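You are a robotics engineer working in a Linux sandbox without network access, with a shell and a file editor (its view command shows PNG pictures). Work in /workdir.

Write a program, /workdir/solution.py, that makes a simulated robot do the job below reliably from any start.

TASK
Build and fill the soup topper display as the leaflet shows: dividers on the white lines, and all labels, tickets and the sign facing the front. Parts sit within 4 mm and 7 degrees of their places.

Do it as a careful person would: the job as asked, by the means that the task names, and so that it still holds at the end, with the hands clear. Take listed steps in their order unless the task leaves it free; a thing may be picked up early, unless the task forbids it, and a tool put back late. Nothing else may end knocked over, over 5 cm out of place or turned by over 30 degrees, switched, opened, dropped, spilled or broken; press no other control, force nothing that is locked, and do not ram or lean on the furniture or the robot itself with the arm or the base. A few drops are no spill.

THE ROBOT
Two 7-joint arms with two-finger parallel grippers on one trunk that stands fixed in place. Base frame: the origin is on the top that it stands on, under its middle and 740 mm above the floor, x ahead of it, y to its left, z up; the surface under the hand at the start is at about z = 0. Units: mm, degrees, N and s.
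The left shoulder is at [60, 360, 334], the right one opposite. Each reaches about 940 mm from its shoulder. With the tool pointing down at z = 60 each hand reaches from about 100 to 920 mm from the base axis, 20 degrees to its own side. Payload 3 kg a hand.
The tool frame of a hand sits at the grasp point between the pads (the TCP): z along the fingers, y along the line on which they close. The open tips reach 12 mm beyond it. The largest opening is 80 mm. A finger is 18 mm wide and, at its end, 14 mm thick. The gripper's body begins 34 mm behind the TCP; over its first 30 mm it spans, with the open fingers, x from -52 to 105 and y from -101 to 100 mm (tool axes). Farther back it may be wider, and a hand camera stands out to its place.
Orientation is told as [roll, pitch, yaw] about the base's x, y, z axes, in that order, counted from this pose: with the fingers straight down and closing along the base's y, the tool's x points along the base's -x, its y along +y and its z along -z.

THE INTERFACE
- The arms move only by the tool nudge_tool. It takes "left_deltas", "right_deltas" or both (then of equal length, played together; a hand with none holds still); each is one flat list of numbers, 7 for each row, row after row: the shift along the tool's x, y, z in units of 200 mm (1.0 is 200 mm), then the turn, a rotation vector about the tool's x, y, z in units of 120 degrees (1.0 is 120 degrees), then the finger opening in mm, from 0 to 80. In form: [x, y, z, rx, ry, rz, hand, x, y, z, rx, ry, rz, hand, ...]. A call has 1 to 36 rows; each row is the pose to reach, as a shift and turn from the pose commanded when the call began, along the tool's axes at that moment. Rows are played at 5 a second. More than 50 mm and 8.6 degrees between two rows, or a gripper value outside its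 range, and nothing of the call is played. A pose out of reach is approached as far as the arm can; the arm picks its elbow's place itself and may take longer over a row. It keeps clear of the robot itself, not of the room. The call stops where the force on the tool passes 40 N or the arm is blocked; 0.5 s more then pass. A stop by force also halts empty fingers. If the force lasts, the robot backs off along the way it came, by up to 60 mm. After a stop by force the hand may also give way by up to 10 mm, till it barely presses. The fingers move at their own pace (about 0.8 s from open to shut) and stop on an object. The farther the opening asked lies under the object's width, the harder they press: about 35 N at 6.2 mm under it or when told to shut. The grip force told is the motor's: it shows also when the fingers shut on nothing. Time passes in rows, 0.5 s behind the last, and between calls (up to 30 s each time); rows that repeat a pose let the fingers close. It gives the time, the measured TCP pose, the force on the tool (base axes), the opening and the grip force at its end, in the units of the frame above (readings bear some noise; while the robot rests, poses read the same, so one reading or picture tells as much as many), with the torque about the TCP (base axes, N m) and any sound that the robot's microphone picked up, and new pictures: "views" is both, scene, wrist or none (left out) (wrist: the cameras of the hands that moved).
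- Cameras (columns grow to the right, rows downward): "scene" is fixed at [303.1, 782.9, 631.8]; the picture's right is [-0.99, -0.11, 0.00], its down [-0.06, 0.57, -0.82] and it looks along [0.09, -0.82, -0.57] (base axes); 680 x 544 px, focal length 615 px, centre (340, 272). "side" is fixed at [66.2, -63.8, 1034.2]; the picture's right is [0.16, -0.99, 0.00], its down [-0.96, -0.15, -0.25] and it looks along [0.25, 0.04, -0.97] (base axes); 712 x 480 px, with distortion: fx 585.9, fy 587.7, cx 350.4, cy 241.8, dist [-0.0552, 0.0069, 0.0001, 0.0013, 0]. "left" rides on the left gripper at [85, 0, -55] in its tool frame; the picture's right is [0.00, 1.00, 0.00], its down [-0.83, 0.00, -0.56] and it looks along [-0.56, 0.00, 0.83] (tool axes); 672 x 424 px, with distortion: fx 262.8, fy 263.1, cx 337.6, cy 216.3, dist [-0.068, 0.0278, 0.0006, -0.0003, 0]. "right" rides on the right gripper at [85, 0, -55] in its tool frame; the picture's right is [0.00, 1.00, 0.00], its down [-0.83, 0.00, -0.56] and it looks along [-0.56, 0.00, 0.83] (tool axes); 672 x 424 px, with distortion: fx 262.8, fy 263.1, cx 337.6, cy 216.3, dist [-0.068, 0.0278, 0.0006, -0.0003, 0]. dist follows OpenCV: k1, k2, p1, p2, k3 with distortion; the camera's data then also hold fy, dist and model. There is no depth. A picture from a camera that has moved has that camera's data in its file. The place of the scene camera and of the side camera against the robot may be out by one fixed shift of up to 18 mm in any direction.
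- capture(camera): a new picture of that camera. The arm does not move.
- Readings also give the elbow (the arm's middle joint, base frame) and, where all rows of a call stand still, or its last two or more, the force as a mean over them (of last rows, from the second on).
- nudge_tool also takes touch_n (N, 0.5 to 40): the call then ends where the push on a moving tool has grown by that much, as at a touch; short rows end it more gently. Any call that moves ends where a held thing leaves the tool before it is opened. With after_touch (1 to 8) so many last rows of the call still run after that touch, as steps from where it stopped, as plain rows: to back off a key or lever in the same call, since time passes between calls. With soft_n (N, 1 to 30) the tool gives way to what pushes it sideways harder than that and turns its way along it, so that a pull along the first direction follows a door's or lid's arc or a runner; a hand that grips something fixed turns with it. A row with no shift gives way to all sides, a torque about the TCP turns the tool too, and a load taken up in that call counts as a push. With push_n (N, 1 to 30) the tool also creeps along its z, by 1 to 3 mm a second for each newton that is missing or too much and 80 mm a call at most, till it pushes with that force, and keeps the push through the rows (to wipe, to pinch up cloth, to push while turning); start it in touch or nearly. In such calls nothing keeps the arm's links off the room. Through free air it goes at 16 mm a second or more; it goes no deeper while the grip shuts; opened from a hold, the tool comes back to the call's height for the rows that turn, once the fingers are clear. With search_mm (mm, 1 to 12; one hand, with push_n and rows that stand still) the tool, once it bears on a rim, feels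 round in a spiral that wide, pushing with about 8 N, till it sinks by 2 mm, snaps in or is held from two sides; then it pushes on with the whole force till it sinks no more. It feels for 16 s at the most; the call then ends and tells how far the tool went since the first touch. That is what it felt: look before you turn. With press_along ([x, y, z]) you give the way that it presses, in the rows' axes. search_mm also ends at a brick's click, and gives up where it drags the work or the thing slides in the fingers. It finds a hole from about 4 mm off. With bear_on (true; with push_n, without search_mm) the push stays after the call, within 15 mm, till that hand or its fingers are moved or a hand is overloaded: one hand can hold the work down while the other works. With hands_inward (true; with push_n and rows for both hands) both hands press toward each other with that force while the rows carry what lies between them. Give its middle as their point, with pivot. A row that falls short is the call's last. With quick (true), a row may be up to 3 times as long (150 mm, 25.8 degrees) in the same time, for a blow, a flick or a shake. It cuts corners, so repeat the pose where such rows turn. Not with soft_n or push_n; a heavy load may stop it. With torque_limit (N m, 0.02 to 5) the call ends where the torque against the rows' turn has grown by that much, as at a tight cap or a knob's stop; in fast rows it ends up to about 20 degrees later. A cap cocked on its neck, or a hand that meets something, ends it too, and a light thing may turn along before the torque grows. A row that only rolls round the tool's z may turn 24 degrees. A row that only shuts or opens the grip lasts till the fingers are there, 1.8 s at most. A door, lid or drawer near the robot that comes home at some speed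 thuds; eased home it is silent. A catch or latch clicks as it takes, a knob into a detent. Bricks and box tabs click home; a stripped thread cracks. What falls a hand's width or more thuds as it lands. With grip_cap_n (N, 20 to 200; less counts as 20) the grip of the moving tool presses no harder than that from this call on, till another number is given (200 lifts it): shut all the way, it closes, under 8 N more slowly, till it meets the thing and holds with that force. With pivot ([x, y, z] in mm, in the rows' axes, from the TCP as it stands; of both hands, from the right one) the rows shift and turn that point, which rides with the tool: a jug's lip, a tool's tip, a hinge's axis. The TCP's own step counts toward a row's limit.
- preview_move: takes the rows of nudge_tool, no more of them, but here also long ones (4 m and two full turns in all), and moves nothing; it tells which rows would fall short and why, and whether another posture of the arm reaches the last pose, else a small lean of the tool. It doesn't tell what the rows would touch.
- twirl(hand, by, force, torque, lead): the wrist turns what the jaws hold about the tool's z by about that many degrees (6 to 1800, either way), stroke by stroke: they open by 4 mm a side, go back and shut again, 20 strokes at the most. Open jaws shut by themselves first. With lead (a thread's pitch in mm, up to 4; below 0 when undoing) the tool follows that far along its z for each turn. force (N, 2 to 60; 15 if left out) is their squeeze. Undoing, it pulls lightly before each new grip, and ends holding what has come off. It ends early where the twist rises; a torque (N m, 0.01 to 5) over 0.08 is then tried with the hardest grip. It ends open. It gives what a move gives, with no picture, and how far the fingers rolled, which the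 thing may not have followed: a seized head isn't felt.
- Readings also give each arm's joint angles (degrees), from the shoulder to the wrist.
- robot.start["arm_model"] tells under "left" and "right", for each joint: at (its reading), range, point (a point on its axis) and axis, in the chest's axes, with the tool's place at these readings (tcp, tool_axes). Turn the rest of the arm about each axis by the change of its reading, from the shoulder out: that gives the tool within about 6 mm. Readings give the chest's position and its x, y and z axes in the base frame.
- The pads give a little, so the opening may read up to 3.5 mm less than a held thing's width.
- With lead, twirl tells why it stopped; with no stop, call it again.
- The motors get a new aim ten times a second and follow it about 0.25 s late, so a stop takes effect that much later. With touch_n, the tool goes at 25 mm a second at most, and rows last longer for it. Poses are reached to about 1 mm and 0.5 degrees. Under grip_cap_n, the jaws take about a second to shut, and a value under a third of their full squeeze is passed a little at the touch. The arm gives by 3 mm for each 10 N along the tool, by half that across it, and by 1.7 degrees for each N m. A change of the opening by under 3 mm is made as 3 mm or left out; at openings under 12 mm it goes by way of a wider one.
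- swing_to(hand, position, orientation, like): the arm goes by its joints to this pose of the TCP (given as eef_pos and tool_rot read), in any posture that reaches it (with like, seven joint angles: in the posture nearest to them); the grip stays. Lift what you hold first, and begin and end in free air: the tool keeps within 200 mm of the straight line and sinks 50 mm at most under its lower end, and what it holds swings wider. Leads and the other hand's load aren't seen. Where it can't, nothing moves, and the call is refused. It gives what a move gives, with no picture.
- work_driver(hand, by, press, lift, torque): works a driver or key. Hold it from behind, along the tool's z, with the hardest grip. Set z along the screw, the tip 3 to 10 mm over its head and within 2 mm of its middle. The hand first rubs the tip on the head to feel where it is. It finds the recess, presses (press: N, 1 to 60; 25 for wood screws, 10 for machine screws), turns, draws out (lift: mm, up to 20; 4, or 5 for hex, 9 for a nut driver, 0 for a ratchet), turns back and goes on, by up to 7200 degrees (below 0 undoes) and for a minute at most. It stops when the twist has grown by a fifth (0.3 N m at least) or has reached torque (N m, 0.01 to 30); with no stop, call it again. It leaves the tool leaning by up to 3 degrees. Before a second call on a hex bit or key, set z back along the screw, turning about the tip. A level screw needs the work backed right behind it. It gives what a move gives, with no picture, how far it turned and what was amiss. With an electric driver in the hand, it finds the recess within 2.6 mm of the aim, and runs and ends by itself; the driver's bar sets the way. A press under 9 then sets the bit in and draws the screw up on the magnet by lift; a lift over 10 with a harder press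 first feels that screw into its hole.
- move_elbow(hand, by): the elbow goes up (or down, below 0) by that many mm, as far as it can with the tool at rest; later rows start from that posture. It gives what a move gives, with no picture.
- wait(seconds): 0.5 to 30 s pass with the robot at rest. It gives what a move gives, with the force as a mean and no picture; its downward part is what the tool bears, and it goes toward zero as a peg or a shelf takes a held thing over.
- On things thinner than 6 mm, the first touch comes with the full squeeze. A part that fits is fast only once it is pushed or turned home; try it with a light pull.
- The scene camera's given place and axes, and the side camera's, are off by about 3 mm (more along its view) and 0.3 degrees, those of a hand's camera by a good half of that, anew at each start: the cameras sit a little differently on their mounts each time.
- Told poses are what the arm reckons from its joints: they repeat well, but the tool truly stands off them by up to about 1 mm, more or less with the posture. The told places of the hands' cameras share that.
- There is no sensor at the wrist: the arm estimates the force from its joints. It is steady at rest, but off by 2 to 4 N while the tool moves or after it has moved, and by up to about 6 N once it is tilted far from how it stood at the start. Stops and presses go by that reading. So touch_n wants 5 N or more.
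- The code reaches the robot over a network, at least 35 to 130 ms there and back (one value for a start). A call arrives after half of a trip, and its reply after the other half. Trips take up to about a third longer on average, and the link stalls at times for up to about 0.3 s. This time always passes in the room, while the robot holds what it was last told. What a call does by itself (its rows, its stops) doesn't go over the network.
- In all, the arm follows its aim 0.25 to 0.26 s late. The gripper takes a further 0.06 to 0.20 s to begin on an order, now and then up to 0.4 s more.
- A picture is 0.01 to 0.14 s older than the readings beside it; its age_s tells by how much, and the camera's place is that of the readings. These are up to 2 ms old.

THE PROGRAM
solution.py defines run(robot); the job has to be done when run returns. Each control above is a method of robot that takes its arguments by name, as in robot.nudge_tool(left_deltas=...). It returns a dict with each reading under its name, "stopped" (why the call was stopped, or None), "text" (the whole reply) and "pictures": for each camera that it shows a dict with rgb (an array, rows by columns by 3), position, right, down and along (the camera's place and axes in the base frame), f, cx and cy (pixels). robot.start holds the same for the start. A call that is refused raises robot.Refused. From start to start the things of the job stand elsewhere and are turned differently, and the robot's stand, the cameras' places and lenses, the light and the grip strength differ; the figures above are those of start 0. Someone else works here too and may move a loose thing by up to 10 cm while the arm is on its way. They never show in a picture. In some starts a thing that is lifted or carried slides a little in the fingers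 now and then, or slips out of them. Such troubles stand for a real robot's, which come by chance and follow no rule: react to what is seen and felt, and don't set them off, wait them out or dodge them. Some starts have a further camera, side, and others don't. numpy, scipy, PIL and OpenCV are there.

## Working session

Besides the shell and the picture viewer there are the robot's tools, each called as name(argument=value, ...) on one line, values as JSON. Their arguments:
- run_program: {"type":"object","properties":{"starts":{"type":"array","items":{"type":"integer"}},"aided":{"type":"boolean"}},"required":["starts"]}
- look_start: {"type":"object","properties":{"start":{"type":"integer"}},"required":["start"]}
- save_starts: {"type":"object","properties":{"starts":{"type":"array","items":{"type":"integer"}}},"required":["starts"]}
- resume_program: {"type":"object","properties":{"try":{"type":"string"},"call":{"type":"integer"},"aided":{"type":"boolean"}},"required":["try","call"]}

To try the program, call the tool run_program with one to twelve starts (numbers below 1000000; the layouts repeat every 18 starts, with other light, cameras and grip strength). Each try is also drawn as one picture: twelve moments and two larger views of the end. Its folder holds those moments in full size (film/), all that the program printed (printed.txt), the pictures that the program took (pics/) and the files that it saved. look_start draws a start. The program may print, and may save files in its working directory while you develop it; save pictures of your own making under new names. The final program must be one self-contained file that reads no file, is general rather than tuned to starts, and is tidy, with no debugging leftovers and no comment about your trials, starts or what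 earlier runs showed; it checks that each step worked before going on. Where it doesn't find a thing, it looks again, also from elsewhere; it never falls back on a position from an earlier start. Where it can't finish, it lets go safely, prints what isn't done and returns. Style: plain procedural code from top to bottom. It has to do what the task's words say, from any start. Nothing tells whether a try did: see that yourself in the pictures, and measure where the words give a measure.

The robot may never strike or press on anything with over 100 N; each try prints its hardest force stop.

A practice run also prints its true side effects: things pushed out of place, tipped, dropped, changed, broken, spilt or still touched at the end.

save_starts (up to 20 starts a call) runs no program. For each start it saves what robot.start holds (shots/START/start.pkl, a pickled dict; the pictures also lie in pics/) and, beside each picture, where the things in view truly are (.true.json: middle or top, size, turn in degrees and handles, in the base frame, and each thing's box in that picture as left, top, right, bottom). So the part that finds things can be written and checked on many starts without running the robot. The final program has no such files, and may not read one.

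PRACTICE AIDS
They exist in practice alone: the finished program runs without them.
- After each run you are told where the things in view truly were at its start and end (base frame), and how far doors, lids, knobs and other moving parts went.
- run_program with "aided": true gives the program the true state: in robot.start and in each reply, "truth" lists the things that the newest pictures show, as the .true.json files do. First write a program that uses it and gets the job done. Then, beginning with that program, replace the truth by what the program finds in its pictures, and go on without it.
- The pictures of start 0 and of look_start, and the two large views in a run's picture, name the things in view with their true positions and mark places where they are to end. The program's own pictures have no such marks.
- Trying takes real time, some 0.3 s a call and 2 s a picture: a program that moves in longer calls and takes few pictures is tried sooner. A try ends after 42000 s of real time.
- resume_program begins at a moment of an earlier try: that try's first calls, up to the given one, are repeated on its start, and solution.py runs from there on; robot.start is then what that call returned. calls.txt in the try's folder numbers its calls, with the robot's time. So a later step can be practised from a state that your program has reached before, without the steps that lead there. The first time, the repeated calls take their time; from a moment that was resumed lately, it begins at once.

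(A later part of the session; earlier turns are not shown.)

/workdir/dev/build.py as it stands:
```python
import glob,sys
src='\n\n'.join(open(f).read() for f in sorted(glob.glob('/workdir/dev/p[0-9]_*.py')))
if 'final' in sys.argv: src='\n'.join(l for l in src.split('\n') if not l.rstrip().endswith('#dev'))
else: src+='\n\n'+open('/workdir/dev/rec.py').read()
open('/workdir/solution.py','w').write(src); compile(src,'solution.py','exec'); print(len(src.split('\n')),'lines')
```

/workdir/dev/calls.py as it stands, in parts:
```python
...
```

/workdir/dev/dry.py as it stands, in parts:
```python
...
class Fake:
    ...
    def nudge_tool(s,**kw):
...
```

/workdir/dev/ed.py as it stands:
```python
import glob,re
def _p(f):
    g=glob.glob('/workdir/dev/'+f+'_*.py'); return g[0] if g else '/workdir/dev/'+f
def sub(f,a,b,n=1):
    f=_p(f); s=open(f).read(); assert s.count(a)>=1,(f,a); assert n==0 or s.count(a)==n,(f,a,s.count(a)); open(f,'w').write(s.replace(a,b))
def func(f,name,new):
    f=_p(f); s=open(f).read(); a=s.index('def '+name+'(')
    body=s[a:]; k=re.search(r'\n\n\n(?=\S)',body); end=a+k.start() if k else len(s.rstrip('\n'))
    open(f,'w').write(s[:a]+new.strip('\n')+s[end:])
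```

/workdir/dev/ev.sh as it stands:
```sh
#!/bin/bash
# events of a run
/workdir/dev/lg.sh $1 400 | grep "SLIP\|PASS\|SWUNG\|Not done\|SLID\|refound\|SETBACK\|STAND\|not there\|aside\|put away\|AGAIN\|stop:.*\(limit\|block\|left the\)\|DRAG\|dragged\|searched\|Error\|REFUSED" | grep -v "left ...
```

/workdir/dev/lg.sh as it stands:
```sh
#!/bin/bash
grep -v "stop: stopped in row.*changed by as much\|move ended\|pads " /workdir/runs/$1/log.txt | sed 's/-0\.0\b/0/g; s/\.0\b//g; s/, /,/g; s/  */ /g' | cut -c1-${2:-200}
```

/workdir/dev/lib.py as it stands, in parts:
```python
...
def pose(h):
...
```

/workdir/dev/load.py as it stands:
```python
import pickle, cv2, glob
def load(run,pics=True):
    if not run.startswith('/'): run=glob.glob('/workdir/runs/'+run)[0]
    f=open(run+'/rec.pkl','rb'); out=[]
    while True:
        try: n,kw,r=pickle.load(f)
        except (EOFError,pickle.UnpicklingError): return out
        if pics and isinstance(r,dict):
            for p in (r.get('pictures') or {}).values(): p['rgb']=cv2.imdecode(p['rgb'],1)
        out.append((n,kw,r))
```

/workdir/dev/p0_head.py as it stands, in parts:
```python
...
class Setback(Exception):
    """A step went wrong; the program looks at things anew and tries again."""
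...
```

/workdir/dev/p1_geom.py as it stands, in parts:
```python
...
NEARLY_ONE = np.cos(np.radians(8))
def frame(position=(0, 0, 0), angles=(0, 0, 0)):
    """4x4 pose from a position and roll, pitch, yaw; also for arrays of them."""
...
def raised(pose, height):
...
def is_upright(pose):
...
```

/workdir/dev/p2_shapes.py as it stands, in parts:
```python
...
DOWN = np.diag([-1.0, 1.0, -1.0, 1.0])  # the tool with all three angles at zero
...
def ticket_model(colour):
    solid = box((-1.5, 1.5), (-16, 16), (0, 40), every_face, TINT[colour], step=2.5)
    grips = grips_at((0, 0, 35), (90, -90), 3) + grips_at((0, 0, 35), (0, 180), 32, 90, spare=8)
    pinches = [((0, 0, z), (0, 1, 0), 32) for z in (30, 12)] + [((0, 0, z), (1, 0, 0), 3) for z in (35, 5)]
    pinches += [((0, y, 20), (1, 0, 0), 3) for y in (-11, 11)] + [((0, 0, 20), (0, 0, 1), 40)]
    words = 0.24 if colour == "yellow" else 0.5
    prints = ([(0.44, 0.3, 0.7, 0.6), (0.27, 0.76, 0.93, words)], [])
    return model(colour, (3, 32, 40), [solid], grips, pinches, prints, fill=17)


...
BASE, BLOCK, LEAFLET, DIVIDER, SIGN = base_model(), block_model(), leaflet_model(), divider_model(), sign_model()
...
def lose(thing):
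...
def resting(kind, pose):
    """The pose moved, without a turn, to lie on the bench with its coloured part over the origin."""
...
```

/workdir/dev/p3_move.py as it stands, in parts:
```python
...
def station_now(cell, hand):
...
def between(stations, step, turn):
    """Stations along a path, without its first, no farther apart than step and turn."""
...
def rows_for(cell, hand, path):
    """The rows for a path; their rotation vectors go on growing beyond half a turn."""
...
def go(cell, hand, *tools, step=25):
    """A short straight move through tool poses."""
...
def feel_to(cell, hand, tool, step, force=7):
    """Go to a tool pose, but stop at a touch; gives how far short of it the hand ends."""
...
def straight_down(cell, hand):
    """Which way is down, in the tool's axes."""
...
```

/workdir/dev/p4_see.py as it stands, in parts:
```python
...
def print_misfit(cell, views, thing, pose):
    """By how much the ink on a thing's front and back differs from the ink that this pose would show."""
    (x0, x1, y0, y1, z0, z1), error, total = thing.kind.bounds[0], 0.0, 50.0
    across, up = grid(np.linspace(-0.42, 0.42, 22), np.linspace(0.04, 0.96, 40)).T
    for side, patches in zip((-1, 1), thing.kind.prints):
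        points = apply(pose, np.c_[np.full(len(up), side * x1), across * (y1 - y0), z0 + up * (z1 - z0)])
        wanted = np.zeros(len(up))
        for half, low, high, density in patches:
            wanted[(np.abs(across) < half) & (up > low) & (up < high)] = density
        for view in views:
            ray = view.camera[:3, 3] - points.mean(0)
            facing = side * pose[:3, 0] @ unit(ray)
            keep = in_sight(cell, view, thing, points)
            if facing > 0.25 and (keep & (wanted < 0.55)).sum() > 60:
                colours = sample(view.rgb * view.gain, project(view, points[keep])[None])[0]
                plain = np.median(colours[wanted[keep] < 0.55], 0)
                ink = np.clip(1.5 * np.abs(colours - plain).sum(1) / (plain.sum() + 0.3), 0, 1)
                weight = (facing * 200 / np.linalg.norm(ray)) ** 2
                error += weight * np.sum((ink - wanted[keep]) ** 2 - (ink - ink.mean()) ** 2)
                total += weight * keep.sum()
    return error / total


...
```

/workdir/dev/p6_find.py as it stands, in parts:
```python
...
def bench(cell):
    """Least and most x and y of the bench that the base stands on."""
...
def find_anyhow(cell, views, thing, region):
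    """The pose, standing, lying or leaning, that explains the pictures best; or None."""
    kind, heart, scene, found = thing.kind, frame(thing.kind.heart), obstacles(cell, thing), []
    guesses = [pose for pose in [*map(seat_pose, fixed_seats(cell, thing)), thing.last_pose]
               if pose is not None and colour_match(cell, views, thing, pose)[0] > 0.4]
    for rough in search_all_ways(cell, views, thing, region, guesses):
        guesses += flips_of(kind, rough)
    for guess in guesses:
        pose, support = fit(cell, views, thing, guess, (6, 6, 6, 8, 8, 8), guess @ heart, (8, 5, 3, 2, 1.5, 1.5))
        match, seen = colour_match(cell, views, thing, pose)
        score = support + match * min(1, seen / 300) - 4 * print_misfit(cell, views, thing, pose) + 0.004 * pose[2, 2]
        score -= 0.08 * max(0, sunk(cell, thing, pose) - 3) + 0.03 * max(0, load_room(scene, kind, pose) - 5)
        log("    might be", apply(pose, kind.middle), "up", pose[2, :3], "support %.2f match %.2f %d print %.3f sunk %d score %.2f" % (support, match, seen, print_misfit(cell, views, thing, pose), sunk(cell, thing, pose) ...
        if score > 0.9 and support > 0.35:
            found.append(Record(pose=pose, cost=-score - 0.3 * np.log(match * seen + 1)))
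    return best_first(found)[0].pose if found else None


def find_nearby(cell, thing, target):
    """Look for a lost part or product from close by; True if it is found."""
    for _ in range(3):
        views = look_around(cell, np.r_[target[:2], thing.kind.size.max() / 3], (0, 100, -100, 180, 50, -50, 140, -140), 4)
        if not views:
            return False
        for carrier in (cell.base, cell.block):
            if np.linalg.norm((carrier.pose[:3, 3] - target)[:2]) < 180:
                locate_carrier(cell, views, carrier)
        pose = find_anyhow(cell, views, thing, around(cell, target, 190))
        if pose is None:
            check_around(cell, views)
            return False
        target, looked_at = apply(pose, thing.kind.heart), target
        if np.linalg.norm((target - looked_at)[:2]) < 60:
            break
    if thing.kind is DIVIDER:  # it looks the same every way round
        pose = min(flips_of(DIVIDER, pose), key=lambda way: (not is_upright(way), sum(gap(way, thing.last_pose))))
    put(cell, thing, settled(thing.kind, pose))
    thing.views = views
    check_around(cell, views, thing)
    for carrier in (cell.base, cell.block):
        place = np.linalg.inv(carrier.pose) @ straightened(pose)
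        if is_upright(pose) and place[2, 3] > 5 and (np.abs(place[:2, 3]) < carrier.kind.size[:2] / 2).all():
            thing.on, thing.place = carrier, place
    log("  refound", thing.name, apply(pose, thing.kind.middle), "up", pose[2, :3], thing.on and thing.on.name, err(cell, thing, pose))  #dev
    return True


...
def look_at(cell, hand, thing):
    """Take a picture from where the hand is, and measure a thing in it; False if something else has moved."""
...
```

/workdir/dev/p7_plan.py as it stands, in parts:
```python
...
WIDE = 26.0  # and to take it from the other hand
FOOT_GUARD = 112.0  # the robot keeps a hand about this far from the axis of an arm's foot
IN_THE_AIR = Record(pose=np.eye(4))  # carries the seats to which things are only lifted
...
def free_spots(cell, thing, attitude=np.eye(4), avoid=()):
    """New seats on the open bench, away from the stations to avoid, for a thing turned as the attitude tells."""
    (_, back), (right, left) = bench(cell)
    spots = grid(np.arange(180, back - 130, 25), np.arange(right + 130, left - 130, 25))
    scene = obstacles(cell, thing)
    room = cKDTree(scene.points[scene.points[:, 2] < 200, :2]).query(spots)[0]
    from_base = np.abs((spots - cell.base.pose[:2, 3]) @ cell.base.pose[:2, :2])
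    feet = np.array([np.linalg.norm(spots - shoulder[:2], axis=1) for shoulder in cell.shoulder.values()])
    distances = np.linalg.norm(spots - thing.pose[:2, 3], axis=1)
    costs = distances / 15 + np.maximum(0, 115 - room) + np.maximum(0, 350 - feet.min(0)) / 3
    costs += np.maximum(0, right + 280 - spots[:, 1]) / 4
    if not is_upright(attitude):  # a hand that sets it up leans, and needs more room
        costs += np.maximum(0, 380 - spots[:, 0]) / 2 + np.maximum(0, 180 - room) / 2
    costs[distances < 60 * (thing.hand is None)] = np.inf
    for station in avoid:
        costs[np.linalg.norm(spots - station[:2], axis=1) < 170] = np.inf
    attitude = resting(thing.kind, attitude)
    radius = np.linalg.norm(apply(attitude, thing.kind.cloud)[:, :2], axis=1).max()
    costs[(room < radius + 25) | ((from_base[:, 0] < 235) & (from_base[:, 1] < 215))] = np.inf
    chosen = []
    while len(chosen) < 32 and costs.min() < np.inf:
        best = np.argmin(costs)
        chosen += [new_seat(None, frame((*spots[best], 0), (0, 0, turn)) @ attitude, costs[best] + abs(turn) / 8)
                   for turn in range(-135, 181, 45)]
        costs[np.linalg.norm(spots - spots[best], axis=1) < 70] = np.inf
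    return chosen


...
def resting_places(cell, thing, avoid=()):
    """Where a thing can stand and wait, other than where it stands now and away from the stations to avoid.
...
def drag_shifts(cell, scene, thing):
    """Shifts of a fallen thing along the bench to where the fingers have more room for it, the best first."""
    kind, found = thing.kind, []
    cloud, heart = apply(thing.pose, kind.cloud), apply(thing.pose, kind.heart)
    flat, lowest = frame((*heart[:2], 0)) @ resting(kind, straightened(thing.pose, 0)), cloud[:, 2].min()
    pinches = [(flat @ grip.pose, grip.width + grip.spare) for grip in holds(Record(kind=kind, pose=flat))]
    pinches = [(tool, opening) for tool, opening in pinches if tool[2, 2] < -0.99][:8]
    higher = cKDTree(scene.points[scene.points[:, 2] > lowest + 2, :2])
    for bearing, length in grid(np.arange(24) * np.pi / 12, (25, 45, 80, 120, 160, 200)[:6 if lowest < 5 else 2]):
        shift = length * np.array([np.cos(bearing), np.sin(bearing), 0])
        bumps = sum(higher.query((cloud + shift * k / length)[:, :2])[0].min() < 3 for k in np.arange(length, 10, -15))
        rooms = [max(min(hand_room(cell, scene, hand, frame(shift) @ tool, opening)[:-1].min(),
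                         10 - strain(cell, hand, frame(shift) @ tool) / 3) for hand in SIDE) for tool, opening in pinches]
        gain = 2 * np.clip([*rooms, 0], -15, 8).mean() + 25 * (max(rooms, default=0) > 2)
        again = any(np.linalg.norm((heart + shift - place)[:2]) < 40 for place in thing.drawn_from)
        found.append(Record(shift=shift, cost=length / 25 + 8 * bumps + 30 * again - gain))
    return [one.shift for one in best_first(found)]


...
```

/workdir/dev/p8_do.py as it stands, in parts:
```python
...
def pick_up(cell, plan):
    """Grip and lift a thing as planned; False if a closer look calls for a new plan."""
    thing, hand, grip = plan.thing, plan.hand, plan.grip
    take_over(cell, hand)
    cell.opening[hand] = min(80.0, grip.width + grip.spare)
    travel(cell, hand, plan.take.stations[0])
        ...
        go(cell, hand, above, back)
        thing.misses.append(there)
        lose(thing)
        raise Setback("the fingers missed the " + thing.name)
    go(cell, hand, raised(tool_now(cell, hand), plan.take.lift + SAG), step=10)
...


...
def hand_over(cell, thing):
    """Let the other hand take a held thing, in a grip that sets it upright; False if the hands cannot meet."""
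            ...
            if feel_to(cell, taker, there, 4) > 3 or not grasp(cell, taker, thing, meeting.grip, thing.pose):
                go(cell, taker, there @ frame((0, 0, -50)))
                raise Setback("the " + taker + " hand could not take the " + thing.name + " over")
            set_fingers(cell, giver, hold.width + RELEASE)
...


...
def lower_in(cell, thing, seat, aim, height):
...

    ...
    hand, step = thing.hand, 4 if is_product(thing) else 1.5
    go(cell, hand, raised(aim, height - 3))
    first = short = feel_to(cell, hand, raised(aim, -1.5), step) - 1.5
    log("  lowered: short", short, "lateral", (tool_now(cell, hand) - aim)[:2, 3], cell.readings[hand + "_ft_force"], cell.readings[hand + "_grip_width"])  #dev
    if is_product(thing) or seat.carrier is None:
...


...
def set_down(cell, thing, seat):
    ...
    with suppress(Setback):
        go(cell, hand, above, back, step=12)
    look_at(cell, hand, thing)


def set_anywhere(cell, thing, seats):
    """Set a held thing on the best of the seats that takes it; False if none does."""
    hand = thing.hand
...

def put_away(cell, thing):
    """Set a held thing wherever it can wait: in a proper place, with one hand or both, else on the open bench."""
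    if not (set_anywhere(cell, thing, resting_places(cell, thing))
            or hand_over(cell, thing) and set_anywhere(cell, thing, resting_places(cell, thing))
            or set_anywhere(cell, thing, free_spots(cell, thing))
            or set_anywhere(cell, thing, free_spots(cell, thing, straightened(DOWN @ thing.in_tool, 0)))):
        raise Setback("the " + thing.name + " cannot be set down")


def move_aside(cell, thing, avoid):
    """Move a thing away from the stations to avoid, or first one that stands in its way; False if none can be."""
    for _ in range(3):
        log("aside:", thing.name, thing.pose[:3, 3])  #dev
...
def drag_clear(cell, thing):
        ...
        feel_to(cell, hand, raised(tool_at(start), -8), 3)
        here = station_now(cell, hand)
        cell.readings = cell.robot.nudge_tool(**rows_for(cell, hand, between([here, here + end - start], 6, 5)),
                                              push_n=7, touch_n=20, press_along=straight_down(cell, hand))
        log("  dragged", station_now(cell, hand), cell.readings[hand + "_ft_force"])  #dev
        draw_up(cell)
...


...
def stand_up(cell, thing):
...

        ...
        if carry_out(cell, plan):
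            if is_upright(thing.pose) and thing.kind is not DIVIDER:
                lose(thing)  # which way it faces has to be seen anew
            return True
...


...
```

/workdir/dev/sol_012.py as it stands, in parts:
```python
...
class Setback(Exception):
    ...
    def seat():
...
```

View /workdir/view/a.png

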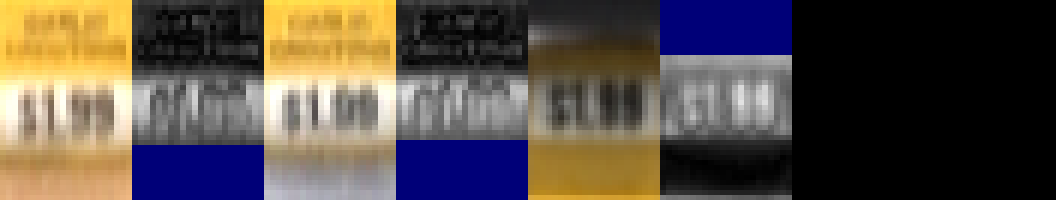

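```bash
cd /workdir/dev && python3 - <<'E'
from ed import *
sub('p2','0.24 if colour','0.17 if colour')
E
python3 t60.py | cut -c1-330; python3 t57.py 024_38:607; ./ev.sh 024_start43 150 | grep -v "put away" | head -50
```

```text
['y 0', 'y 0']
016_6:355 [37, 128, 54, 125]; 018_14:390 [12, 123, 12, 96]; 023_29:247 [-15, 132, 26, 132]; 023_29:270 [-18, 123, 24, 123]; 023_29:351 [-5, 140, 38, 140]; 023_29:419 [23, 97, 23, 77]; 024_36:185 [1, 145, 1, 145]; 024_38:459 [0, 126, 0, 127]; 024_38:475 [1, 125, 1, 125]; 024_38:524 [3, 120, 3, 119]; 024_38:607 [-3, 107, -4, 105];
['024_38:607'] ticket 0/1 3s
024_38:607 yellow ti [0 1 1] 0/180 y-179
[140] SLIP yellow ticket [324.5,216.8,69.7] 16.6
[157] refound yellow ticket [344.1,269.8,12.3] up [-1,0,0] None ERR [-0.9,0.8,0.3] -41.3 tilt 87.6/90
[157] STAND UP yellow ticket
[162] DRAG yellow ticket right [344.1,269.8,23.5,0,0,150] [356.6,291.4,23.5,0,0,150]
[165] dragged [356.2,290.8,25.1,0,-0.1,149.9] [-2.3,-3.1,5.7]
[184] refound yellow ticket [354,286.4,12.5] up [-1,0,0] None ERR [-1,0.4,0.5] -39 tilt 87.8/90
[192] STAND UP yellow ticket
[194] DRAG yellow ticket right [354,286.4,23.7,0,0,0] [347.6,310.5,23.7,0,0,0]
[197] dragged [349.7,310.6,25.3,-0.1,0,-0.4] [2.4,-5.1,5.4]
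[215] refound yellow ticket [349,308.5,12.2] up [-1,0,0] None ERR [-1,0.5,0.2] -54.3 tilt 88.2/90
[223] STAND UP yellow ticket
[228] DRAG yellow ticket left [352.6,310.5,26,0,20,30] [364.2,354,26,0,20,30]
[231] dragged [365,353.9,26.1,-0.3,19.9,29.9] [0.1,-3,-1.4]
[260] refound yellow ticket [358.7,339.1,13.4] up [-1,0,0] None ERR [0.7,0.1,1.4] -149.9 tilt 91/90
[267] STAND UP yellow ticket
[269] DRAG yellow ticket left [362.2,341.1,26.7,0,20,30] [401.2,363.6,26.7,0,20,30]
[272] dragged [401.4,363,17.6,0.2,20.1,30.1] [-2.3,-1.3,0]
[301] refound yellow ticket [370.1,345.8,10.6] up [-0.9,-0.5,0] None ERR [0.1,0.8,0.6] -90.8 tilt 90.4/90
[308] STAND UP yellow ticket
[310] DRAG yellow ticket left [373.6,347.8,27.2,0,20,30] [396.1,386.8,27.2,0,20,30]
[313] dragged [393.7,381,14.9,-0.1,20.6,29.7] [0.8,-1.7,-0.7]
[342] refound yellow ticket [370.5,346.3,10] up [-0.9,-0.5,0] None ERR [0.5,0.3,1] -92.1 tilt 90.9/90
[349] STAND UP yellow ticket
[351] DRAG yellow ticket left [374.1,348.4,27,0,20,30] [396.6,387.3,27,0,20,30]
[354] dragged [392.2,379.9,14.7,0,20.3,30.1] [0.1,-2.4,0.5]
[383] refound yellow ticket [370.9,347.8,10.1] up [-0.9,-0.5,0] None ERR [-0.1,0.8,1.1] -91.2 tilt 90.4/90
[390] STAND UP yellow ticket
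[392] DRAG yellow ticket left [374.5,349.8,26.1,0,20,30] [406.3,381.7,26.1,0,20,30]
[395] dragged [405,379.2,14.5,0,20.2,29.7] [-8.3,-9.9,11]
[424] refound yellow ticket [371.2,348.2,9.7] up [-0.9,-0.4,0] None ERR [0.2,0.2,0.7] -90 tilt 90.1/90
[431] STAND UP yellow ticket
[433] DRAG yellow ticket left [374.8,350.3,25.9,0,20,30] [406.6,382.1,25.9,0,20,30]
[436] dragged [406.9,381.1,14.7,-0.1,20.3,30] [-3.5,-5.5,3.8]
[465] refound yellow ticket [371.7,348.8,9.5] up [-0.9,-0.4,0] None ERR [-0.3,0.8,1.5] -89.3 tilt 89.9/90
[472] STAND UP yellow ticket
[515] PASS yellow ticket left [477.7,6.3,214.7,-57.6,11.7,7.5] [481.7,-5.4,224.5,38,-48.4,43.7]
[519] SETBACK the right hand could not take the yellow ticket over
[522] SWUNG left [26,0,4,137,86,47,-22] [18,0,-2,124,0,55,16]
[523] SWUNG right [66,0,-41,140,85,50,-102] [8,-12,2,144,1,48,9]
[530] PASS yellow ticket left [398.2,6.6,214.9,-57.5,11.8,7.5] [402.2,-5,224.7,38.2,-48.4,43.5]
[534] SETBACK the right hand could not take the yellow ticket over
[541] PASS yellow ticket left [397.3,5.4,214.7,-57.5,11.8,7.5] [401.2,-6.4,224.5,38.2,-48.4,43.5]
[545] SETBACK the right hand could not take the yellow ticket over
[546] SWUNG left [31,-2,5,148,101,43,-35] [19,0,-3,123,0,55,15]
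[547] SWUNG right [44,-11,-13,152,90,45,-104] [6,-12,4,144,1,47,10]
[554] PASS yellow ticket left [397.7,6,215.2,-57.7,11.7,7.5] [401.6,-5.7,225.1,37.8,-48.3,43.9]
[558] SETBACK the right hand could not take the yellow ticket over
[565] PASS yellow ticket left [397.9,5.7,215.1,-57.7,11.7,7.5] [401.9,-5.9,225,37.9,-48.4,43.8]
[569] SETBACK the right hand could not take the yellow ticket over
[570] SWUNG left [32,-2,4,148,101,44,-36] [19,0,-3,124,0,55,15]
```

```bash
cd /workdir/dev && python3 - <<'E'
from ed import *
sub('p2','0.17 if colour','0.2 if colour')
sub('p4','''            if facing > 0.25 and (keep & (wanted < 0.55)).sum() > 60:''','''            margin = keep & (wanted < 0.55) & (np.abs(across) > 0.33)
            if facing > 0.25 and margin.sum() > 25:''')
sub('p4','colours[wanted[keep] < 0.55]','colours[margin[keep]]')
E
python3 t60.py | cut -c1-730; python3 t57.py 024_38:607
```

```text
['y 3', 'y 2']
016_6:355 [38, 176, 64, 168]; 018_14:390 [12, 121, 12, 93]; 023_29:247 [-21, 144, 28, 144]; 023_29:270 [-24, 165, 30, 165]; 023_29:351 [-7, 176, 44, 176]; 023_29:419 [23, 93, 23, 72]; 024_36:185 [1, 141, 1, 142]; 024_38:459 [1, 121, 1, 121]; 024_38:475 [3, 120, 3, 120]; 024_38:524 [6, 110, 6, 109]; 024_38:607 [-3, 108, -4, 106]; 024_38:842 [-27, 150, 26, 150]; 024_38:864 [-5, 106, 37, 106]; 024_38:989 [1, 140, 1, 143]; 024_43:157 [-24, 72, -15, 72]; 024_43:184 [-9, 72, -3, 72]; 024_43:215 [-4, 61, 3, 61]; 024_43:260 [-10, 68, -1, 68]; 024_43:301 [-12, 63, -4, 63]; 024_43:424 [-10, 66, -2, 66]
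['024_38:607'] ticket 0/1 3s
024_38:607 yellow ti [0 1 1] 0/180 y-179
```

```bash
cd /workdir/dev && python3 - <<'E'
from ed import *
sub('p6',' + 0.004 * pose[2, 2]',' + 0.001 * pose[2, 2]')
E
./lg.sh 024_start43 170 | grep "^\[\(4[89][0-9]\|5[01][0-9]\|53[0-4]\)\]" | grep -v "preview\|arm cannot\|put away\|unwound" | cut -c1-170 | tail -22; python3 calls.py 024_start43 511 520 | cut -c1-200
```

```text
[480] gripped 39.2 40 [0.1,-2,0.6]
[485] held yellow ticket 1 ERR [0.3,-0.2,0.1] -90.7 tilt 90/90
[485] off aim [0.1,-0.2,-0.1,-0.2,-0.2,-0.2]
[487] lowered: short -0.1 lateral [-0.3,0.4] [-2.3,-1.4,3] 39.2
[490] yellow ticket [561,469.3,8.3] -102 support 0.63 match 0.70 3619 ERR [0.6,1.2,6.2] -90 tilt 90.1/90
[498] base [418.5,8.9,-0.9] 0 support 0.91 swell -0.04
[498] base [418.8,8.1,-1] 0.1 support 0.89 swell -0.02
[498] STAND UP yellow ticket
[498] try yellow ticket left [580.6,465.2,16.2,0.1,0,78.1] [580.6,465.2,166.2,0.1,0,78.1] width 40 cost 222.2 room 3.1
[503] yellow ticket [561.4,469.5,9.6] -104.3 support 0.56 match 0.56 2337 ERR [1.1,2.2,6.8] -92.3 tilt 92.2/90
[507] gripped 38.9 39.6 [2.4,-0.7,2.1]
[513] held yellow ticket 1 ERR [3,6.5,3] -34.7 tilt 34.2/33
[515] PASS yellow ticket left [477.7,6.3,214.7,-57.6,11.7,7.5] [481.7,-5.4,224.5,38,-48.4,43.7]
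[517] gripped 23 40.6 [-0.3,1.7,1.8]
[519] SETBACK the right hand could not take the yellow ticket over
[530] PASS yellow ticket left [398.2,6.6,214.9,-57.5,11.8,7.5] [402.2,-5,224.7,38.2,-48.4,43.5]
[532] gripped 23.4 39.5 [1.1,0,2]
[534] SETBACK the right hand could not take the yellow ticket over
511 nudge left 20 {} 681.5 [522.5, 202.0, 255.2] [-32.0, 6.7, 38.6] 38.9 39.8 [1.1, 0.0, 0.9] 
512 nudge left 12 {} 684.5 [477.7, 6.2, 214.6] [-57.6, 11.7, 7.5] 38.9 40.0 [0.5, -1.3, 2.3] 
513 captu left 0 {} 
514 previ right 6 {} None None None None None None 
515 nudge right 18 {} 689.5 [481.9, -48.4, 250.5] [37.8, -48.5, 43.6] 57.6 0.1 [1.3, 0.0, -1.4] 
516 nudge right 14 {'touch_n': 7} 692.9 [481.2, -4.8, 224.3] [37.9, -48.4, 44.1] 57.6 0.1 [1.3, 1.1, 1.7] 
517 nudge right 3 {'grip_cap_n': 200} 698.9 [481.0, -4.8, 224.5] [37.1, -48.9, 44.9] 23.0 40.6 [-0.3, 1.7, 1.8] 
518 nudge right 3 {} 700.2 [481.1, -4.8, 224.4] [38.6, -48.4, 43.8] 40.0 0.1 [1.4, 1.0, 1.7] 
519 nudge right 4 {} 701.6 [480.9, -48.4, 251.0] [37.9, -48.2, 43.5] 40.0 0.1 [0.7, 2.6, -0.9] 
520 previ left 1 {} None None None None None None 
```

```bash
cd /workdir/dev && ./ev.sh 024_start36 150 | head -12; ./lg.sh 024_start36 230 | grep -A14 "refound green" | head -24 | cut -c1-230; python3 calls.py 024_start36 178 186 | cut -c1-130
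```

```text
[145] stop 14 (right hand): at 40 N 
[169] SLIP green ticket [292.8,117.3,70] 17.4
[185] refound green ticket [274.3,136.3,2.8] up [1,0,0] None ERR [0.3,0.3,0.8] 120.1 tilt 89.7/90
[185] STAND UP green ticket
[197] SETBACK there is no clear way for the right hand
[197] STAND UP green ticket
[209] SETBACK there is no clear way for the right hand
[217] STAND UP green ticket
[230] SETBACK there is no clear way for the right hand
[230] STAND UP green ticket
[242] SETBACK there is no clear way for the right hand
[242] STAND UP green ticket
[185] refound green ticket [274.3,136.3,2.8] up [1,0,0] None ERR [0.3,0.3,0.8] 120.1 tilt 89.7/90
[185] STAND UP green ticket
[185] try green ticket right [274.3,136.3,16.5,0,30,-21] [274.3,136.3,166.5,0,30,-21] width 40 cost 348.1 room 0.6
[186] preview: 19 right hand would fall short: row 7,8,9,10,11,12,13,14,15,16,17,18,19 (row 7: joint 2,7 at its end (1 is at the shoulder); short by 1 mm and 30 degrees; a
[187] preview: 19 right hand would fall short: row 7,8,9,10,11,12,13,14,15,16,17,18,19 (row 7: joint 2,7 at its end (1 is at the shoulder); short by 1 mm and 30 degrees; a
[188] preview: 19 right hand would fall short: row 7,8,9,10,11,12,13,14,15,16,17,18,19 (row 7: joint 2,7 at its end (1 is at the shoulder); short by 1 mm and 30 degrees; a
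[189] preview: 11 right hand would fall short: row 7,8,9,10,11 (row 7: joint 2,7 at its end (1 is at the shoulder); short by 1 mm and 30 degrees; another posture of the arm reache
[190] preview: 11 right hand would fall short: row 7,8,9,10,11 (row 7: joint 2,7 at its end (1 is at the shoulder); short by 1 mm and 30 degrees; another posture of the arm reache
[191] preview: 11 right hand would fall short: row 7,8,9,10,11 (row 7: joint 2,7 at its end (1 is at the shoulder); short by 1 mm and 30 degrees; another posture of the arm reache
[191] try green ticket left [274.3,136.3,16.5,0,30,-21] [274.3,136.3,166.5,0,30,-21] width 40 cost 379.6 room 0.6
[192] preview: 8 right hand would fall short: row 7,8 (row 7: joint 7 at its end (1 is at the shoulder); short by 35 mm and 106 degrees; another posture of the arm reaches the last p
[193] preview: 8 right hand would fall short: row 7,8 (row 7: joint 7 at its end (1 is at the shoulder); short by 35 mm and 106 degrees; another posture of the arm reaches the last p
[194] preview: 8 right hand would fall short: row 7,8 (row 7: joint 7 at its end (1 is at the shoulder); short by 36 mm and 108 degrees; another posture of the arm reaches the last p
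[195] preview: 8 right hand would fall short: row 7,8 (row 7: joint 2,7 at its end (1 is at the shoulder); short by 18 mm and 82 degrees; another posture of the arm reaches the last
[196] preview: 8 right hand would fall short: row 7,8 (row 7: joint 2,7 at its end (1 is at the shoulder); short by 18 mm and 82 degrees; another posture of the arm reaches the last
178 captu right 0 {} 
179 previ right 5 {} None None None None None None 
180 nudge right 20 {} 251.7 [316.7, 190.9, 190.5] [0.0, -12.1, -133.1] 0.0 29.6 [-0.6, -1.0, 0.1] 
181 nudge right 7 {} 253.7 [316.5, 242.9, 190.0] [-0.1, -11.8, -100.2] 0.0 29.3 [-0.5, -0.7, -0.4] 
182 captu right 0 {} 
183 previ right 5 {} None None None None None None 
184 nudge right 15 {} 257.4 [420.9, 115.8, 190.2] [-0.2, -11.9, -179.9] 0.0 29.4 [0.6, -1.4, -1.2] 
185 captu right 0 {} 
186 previ right 19 {} None None None None None None 
```

```bash
cd /workdir/dev && ./lg.sh 024_start36 200 | grep "^\[1\(3[0-9]\|4[0-9]\|5[0-2]\)\]" | grep -v "preview\|arm cannot" | cut -c1-170 | head -30; python3 calls.py 024_start36 141 148 | cut -c1-170
```

```text
[133] block [371,265.2,-0.1] -13.4 support 0.98 swell -0.32
[133] yellow ticket [290.7,349.1,9.9] -13.4 support 0.95 match 0.99 450 ERR [0.5,0.2,-0.1] -0.4 tilt 0.5/0
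[136] gripped 2.9 42.5 [-0.6,-1.1,0.2]
[138] unwound [57,56,20,73,-21,54,5] [67,54,5,74,-5,52,-1] [67,54,6,74,-7,52,0] room 14.05351
[141] base [368,8.8,-0.8] 0 support 0.93 swell -0.12
[141] held yellow ticket 1 ERR [0.4,0.4,-0.1] 0.1 tilt 0.1/1
[141] off aim [-0.7,-0.6,-1.4,0.1,-0.1,0.1]
[143] base [368,8.7,-0.7] 0 support 0.94 swell -0.13
[143] held yellow ticket 1 ERR [-0.3,0.9,-0.3] 0 tilt 0.1/1
[143] off aim [-0.2,0.6,0.3,0.1,-0.1,0]
[145] stop: stopped in row 14 (right hand): the force on the tool passed its limit at 40 N (the readings are from after the stop); the commanded pose is now the m
[145] lowered: short 10.2 lateral [0.6,-0.2] [-0.3,0.3,-0.1] 2.9
[147] held yellow ticket 1 ERR [0.3,1,-0.2] 0.1 tilt 0.1/1
[150] base [367.9,8.7,-0.5] 0 support 0.92 swell -0.12
[150] yellow ticket [288.6,3.3,11.6] -0.2 support 0.95 match 0.84 544 ERR [0.3,1.3,-0.5] -0.2 tilt 4.9/5
141 captu right 0 {} 
142 nudge right 3 {} 201.1 [289.6, 1.6, 76.2] [0.1, 0.0, 90.0] 2.9 41.9 [-1.0, -1.0, 0.4] 
143 captu right 0 {} 
144 nudge right 2 {} 202.3 [288.6, 1.6, 72.8] [0.2, -0.5, 90.0] 2.9 42.2 [-0.5, -1.2, 0.3] 
145 nudge right 20 {'touch_n': 7} 205.5 [289.6, 1.6, 56.1] [0.1, 0.0, 90.1] 2.9 42.5 [-0.3, 0.3, -0.1] stopped in row 14 (right hand): the force on the tool passed its li
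146 nudge right 9 {'touch_n': 10} 207.9 [289.4, 1.9, 46.4] [0.1, 0.0, 90.1] 2.9 42.7 [1.1, -0.9, 0.1] stopped in row 9 (right hand): the force on the tool changed by as m
147 captu right 0 {} 
148 nudge right 3 {} 209.4 [289.3, 1.9, 46.3] [0.1, 0.0, 90.1] 11.9 0.1 [0.6, -0.8, -0.3] 
```

```bash
cd /workdir/dev && cat > e12.py <<'E'
from ed import *
func('p1','straightened','''
def straightened(pose, least=NEARLY_ONE, axis=None):
    """The pose without a slight lean: an axis that is nearly vertical, or else the given one, becomes vertical."""
    axis = np.argmax(np.abs(pose[2, :3])) if axis is None else axis
    new = pose.copy()
    if abs(pose[2, axis]) > least:
        turn = Rotation.align_vectors([(0, 0, np.sign(pose[2, axis]))], [pose[:3, axis]])[0]
        new[:3, :3] = turn.as_matrix() @ pose[:3, :3]
    return new
''')
sub('p7','''    attitude = resting(thing.kind, attitude)
''','''    attitude = raised(resting(thing.kind, attitude), 0 if is_upright(attitude) else LAID)
''')
sub('p7','''FOOT_GUARD = ''','''LAID = 5.0  # the last stretch down to the bench is found by feel when a thing is laid down
FOOT_GUARD = ''')
sub('p7','[:6 if lowest < 5 else 2]','[:6 if lowest < 5 else 3]')
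sub('p8','''    go(cell, hand, raised(aim, height - 3))
    first = short = feel_to(cell, hand, raised(aim, -1.5), step) - 1.5
''','''    beyond = 1.5 if is_upright(seat.place) else LAID + 3
    go(cell, hand, raised(aim, height - 3))
    first = short = feel_to(cell, hand, raised(aim, -beyond), step) - beyond
''')
sub('p8','''        go(cell, hand, above, back, step=12)
    look_at(cell, hand, thing)
''','''        go(cell, hand, above, back, step=12)
    if is_upright(seat.place):
        look_at(cell, hand, thing)
    else:
        lose(thing)  # how it has come to lie has to be seen anew
''')
func('p8','put_away','''
def put_away(cell, thing):
    """Set a held thing wherever it can wait: in a proper place, with one hand or both, else on the open bench."""
    if set_anywhere(cell, thing, resting_places(cell, thing)):
        return
    if not thing.misses and hand_over(cell, thing) and set_anywhere(cell, thing, resting_places(cell, thing)):
        return
    held = DOWN @ thing.in_tool
    attitudes = (np.eye(4), straightened(held, 0, np.argmin(thing.kind.size)), straightened(held, 0), held)
    if not any(set_anywhere(cell, thing, free_spots(cell, thing, attitude)) for attitude in attitudes):
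        raise Setback("the " + thing.name + " cannot be set down")
''')
sub('p8','''                go(cell, taker, there @ frame((0, 0, -50)))
                raise''','''                thing.misses.append(there)
                go(cell, taker, there @ frame((0, 0, -50)))
                raise''')
sub('p8','''            if is_upright(thing.pose) and thing.kind is not DIVIDER:
''','''            if thing.pose is not None and is_upright(thing.pose) and thing.kind is not DIVIDER:
''')
sub('p8','''        here = station_now(cell, hand)
        cell.readings = cell.robot.nudge_tool(**rows_for(cell, hand, between([here, here + end - start], 6, 5)),
                                              push_n=7, touch_n=20, press_along=straight_down(cell, hand))
''','''        path = station_now(cell, hand) + np.outer(np.linspace(0, 1, 31), end - start)  # slowly, to follow a slope
        cell.readings = cell.robot.nudge_tool(**rows_for(cell, hand, path), push_n=7, touch_n=20,
                                              press_along=straight_down(cell, hand))
''')
E
python3 e12.py; cd ../runs; for r in $(ls | grep -v "^0\(0\|1[0-9]\|24\)"); do echo "$r $(../dev/lg.sh $r | grep "SLIP\|held .* 2 .*SLID\|not there" | cut -c1-75 | tr '\n' '|' | cut -c1-420)"; done
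```

```text
020_start10 
020_start14 
020_start15 
020_start17 
020_start3 
020_start4 
021_start14 
021_start15 
021_start3 
022_start19 
022_start22 
022_start23 
022_start24 
023_start26 
023_start27 
023_start28 
023_start29 [229] SLIP green ticket [245.8,148.7,70.2] 0|[555] SLIP crouton carton [321.5,-137.6,99.2] 36|[834] SLIP chili bottle [437.9,-462.2,31.4] 0|
023_start30 
023_start31 
```

```bash
cd /workdir/dev && mkdir -p old && cat p[0-9]_*.py > old/v025.py && timeout 500 python3 dry.py 14 16 | cut -c1-400; cd .. && python3 dev/build.py && wc -l solution.py
```

```text
14 Rdiv/10 Rdiv/0 Rdiv/0 Rdiv/0 SLIDEr[109, 0]/0 Ryel/-10 Rgre/0 Rred/0 SLIDEr[-109, 0]/0 Rher/0 Rchi>aside/0 Lher/0 Lcro/0 Rcro/0 Rchi/0 Lchi/0 Lsig/0 9s
16 Rdiv/0 Rdiv/0 Rdiv/0 Rdiv/0 Ryel/0 Rgre/10 Rred/0 Lher/0 Lher/0 Lcro/0 Rcro/0 Rchi/0 Lchi/0 Lsig/0 5s
2498 lines
2497 solution.py
```

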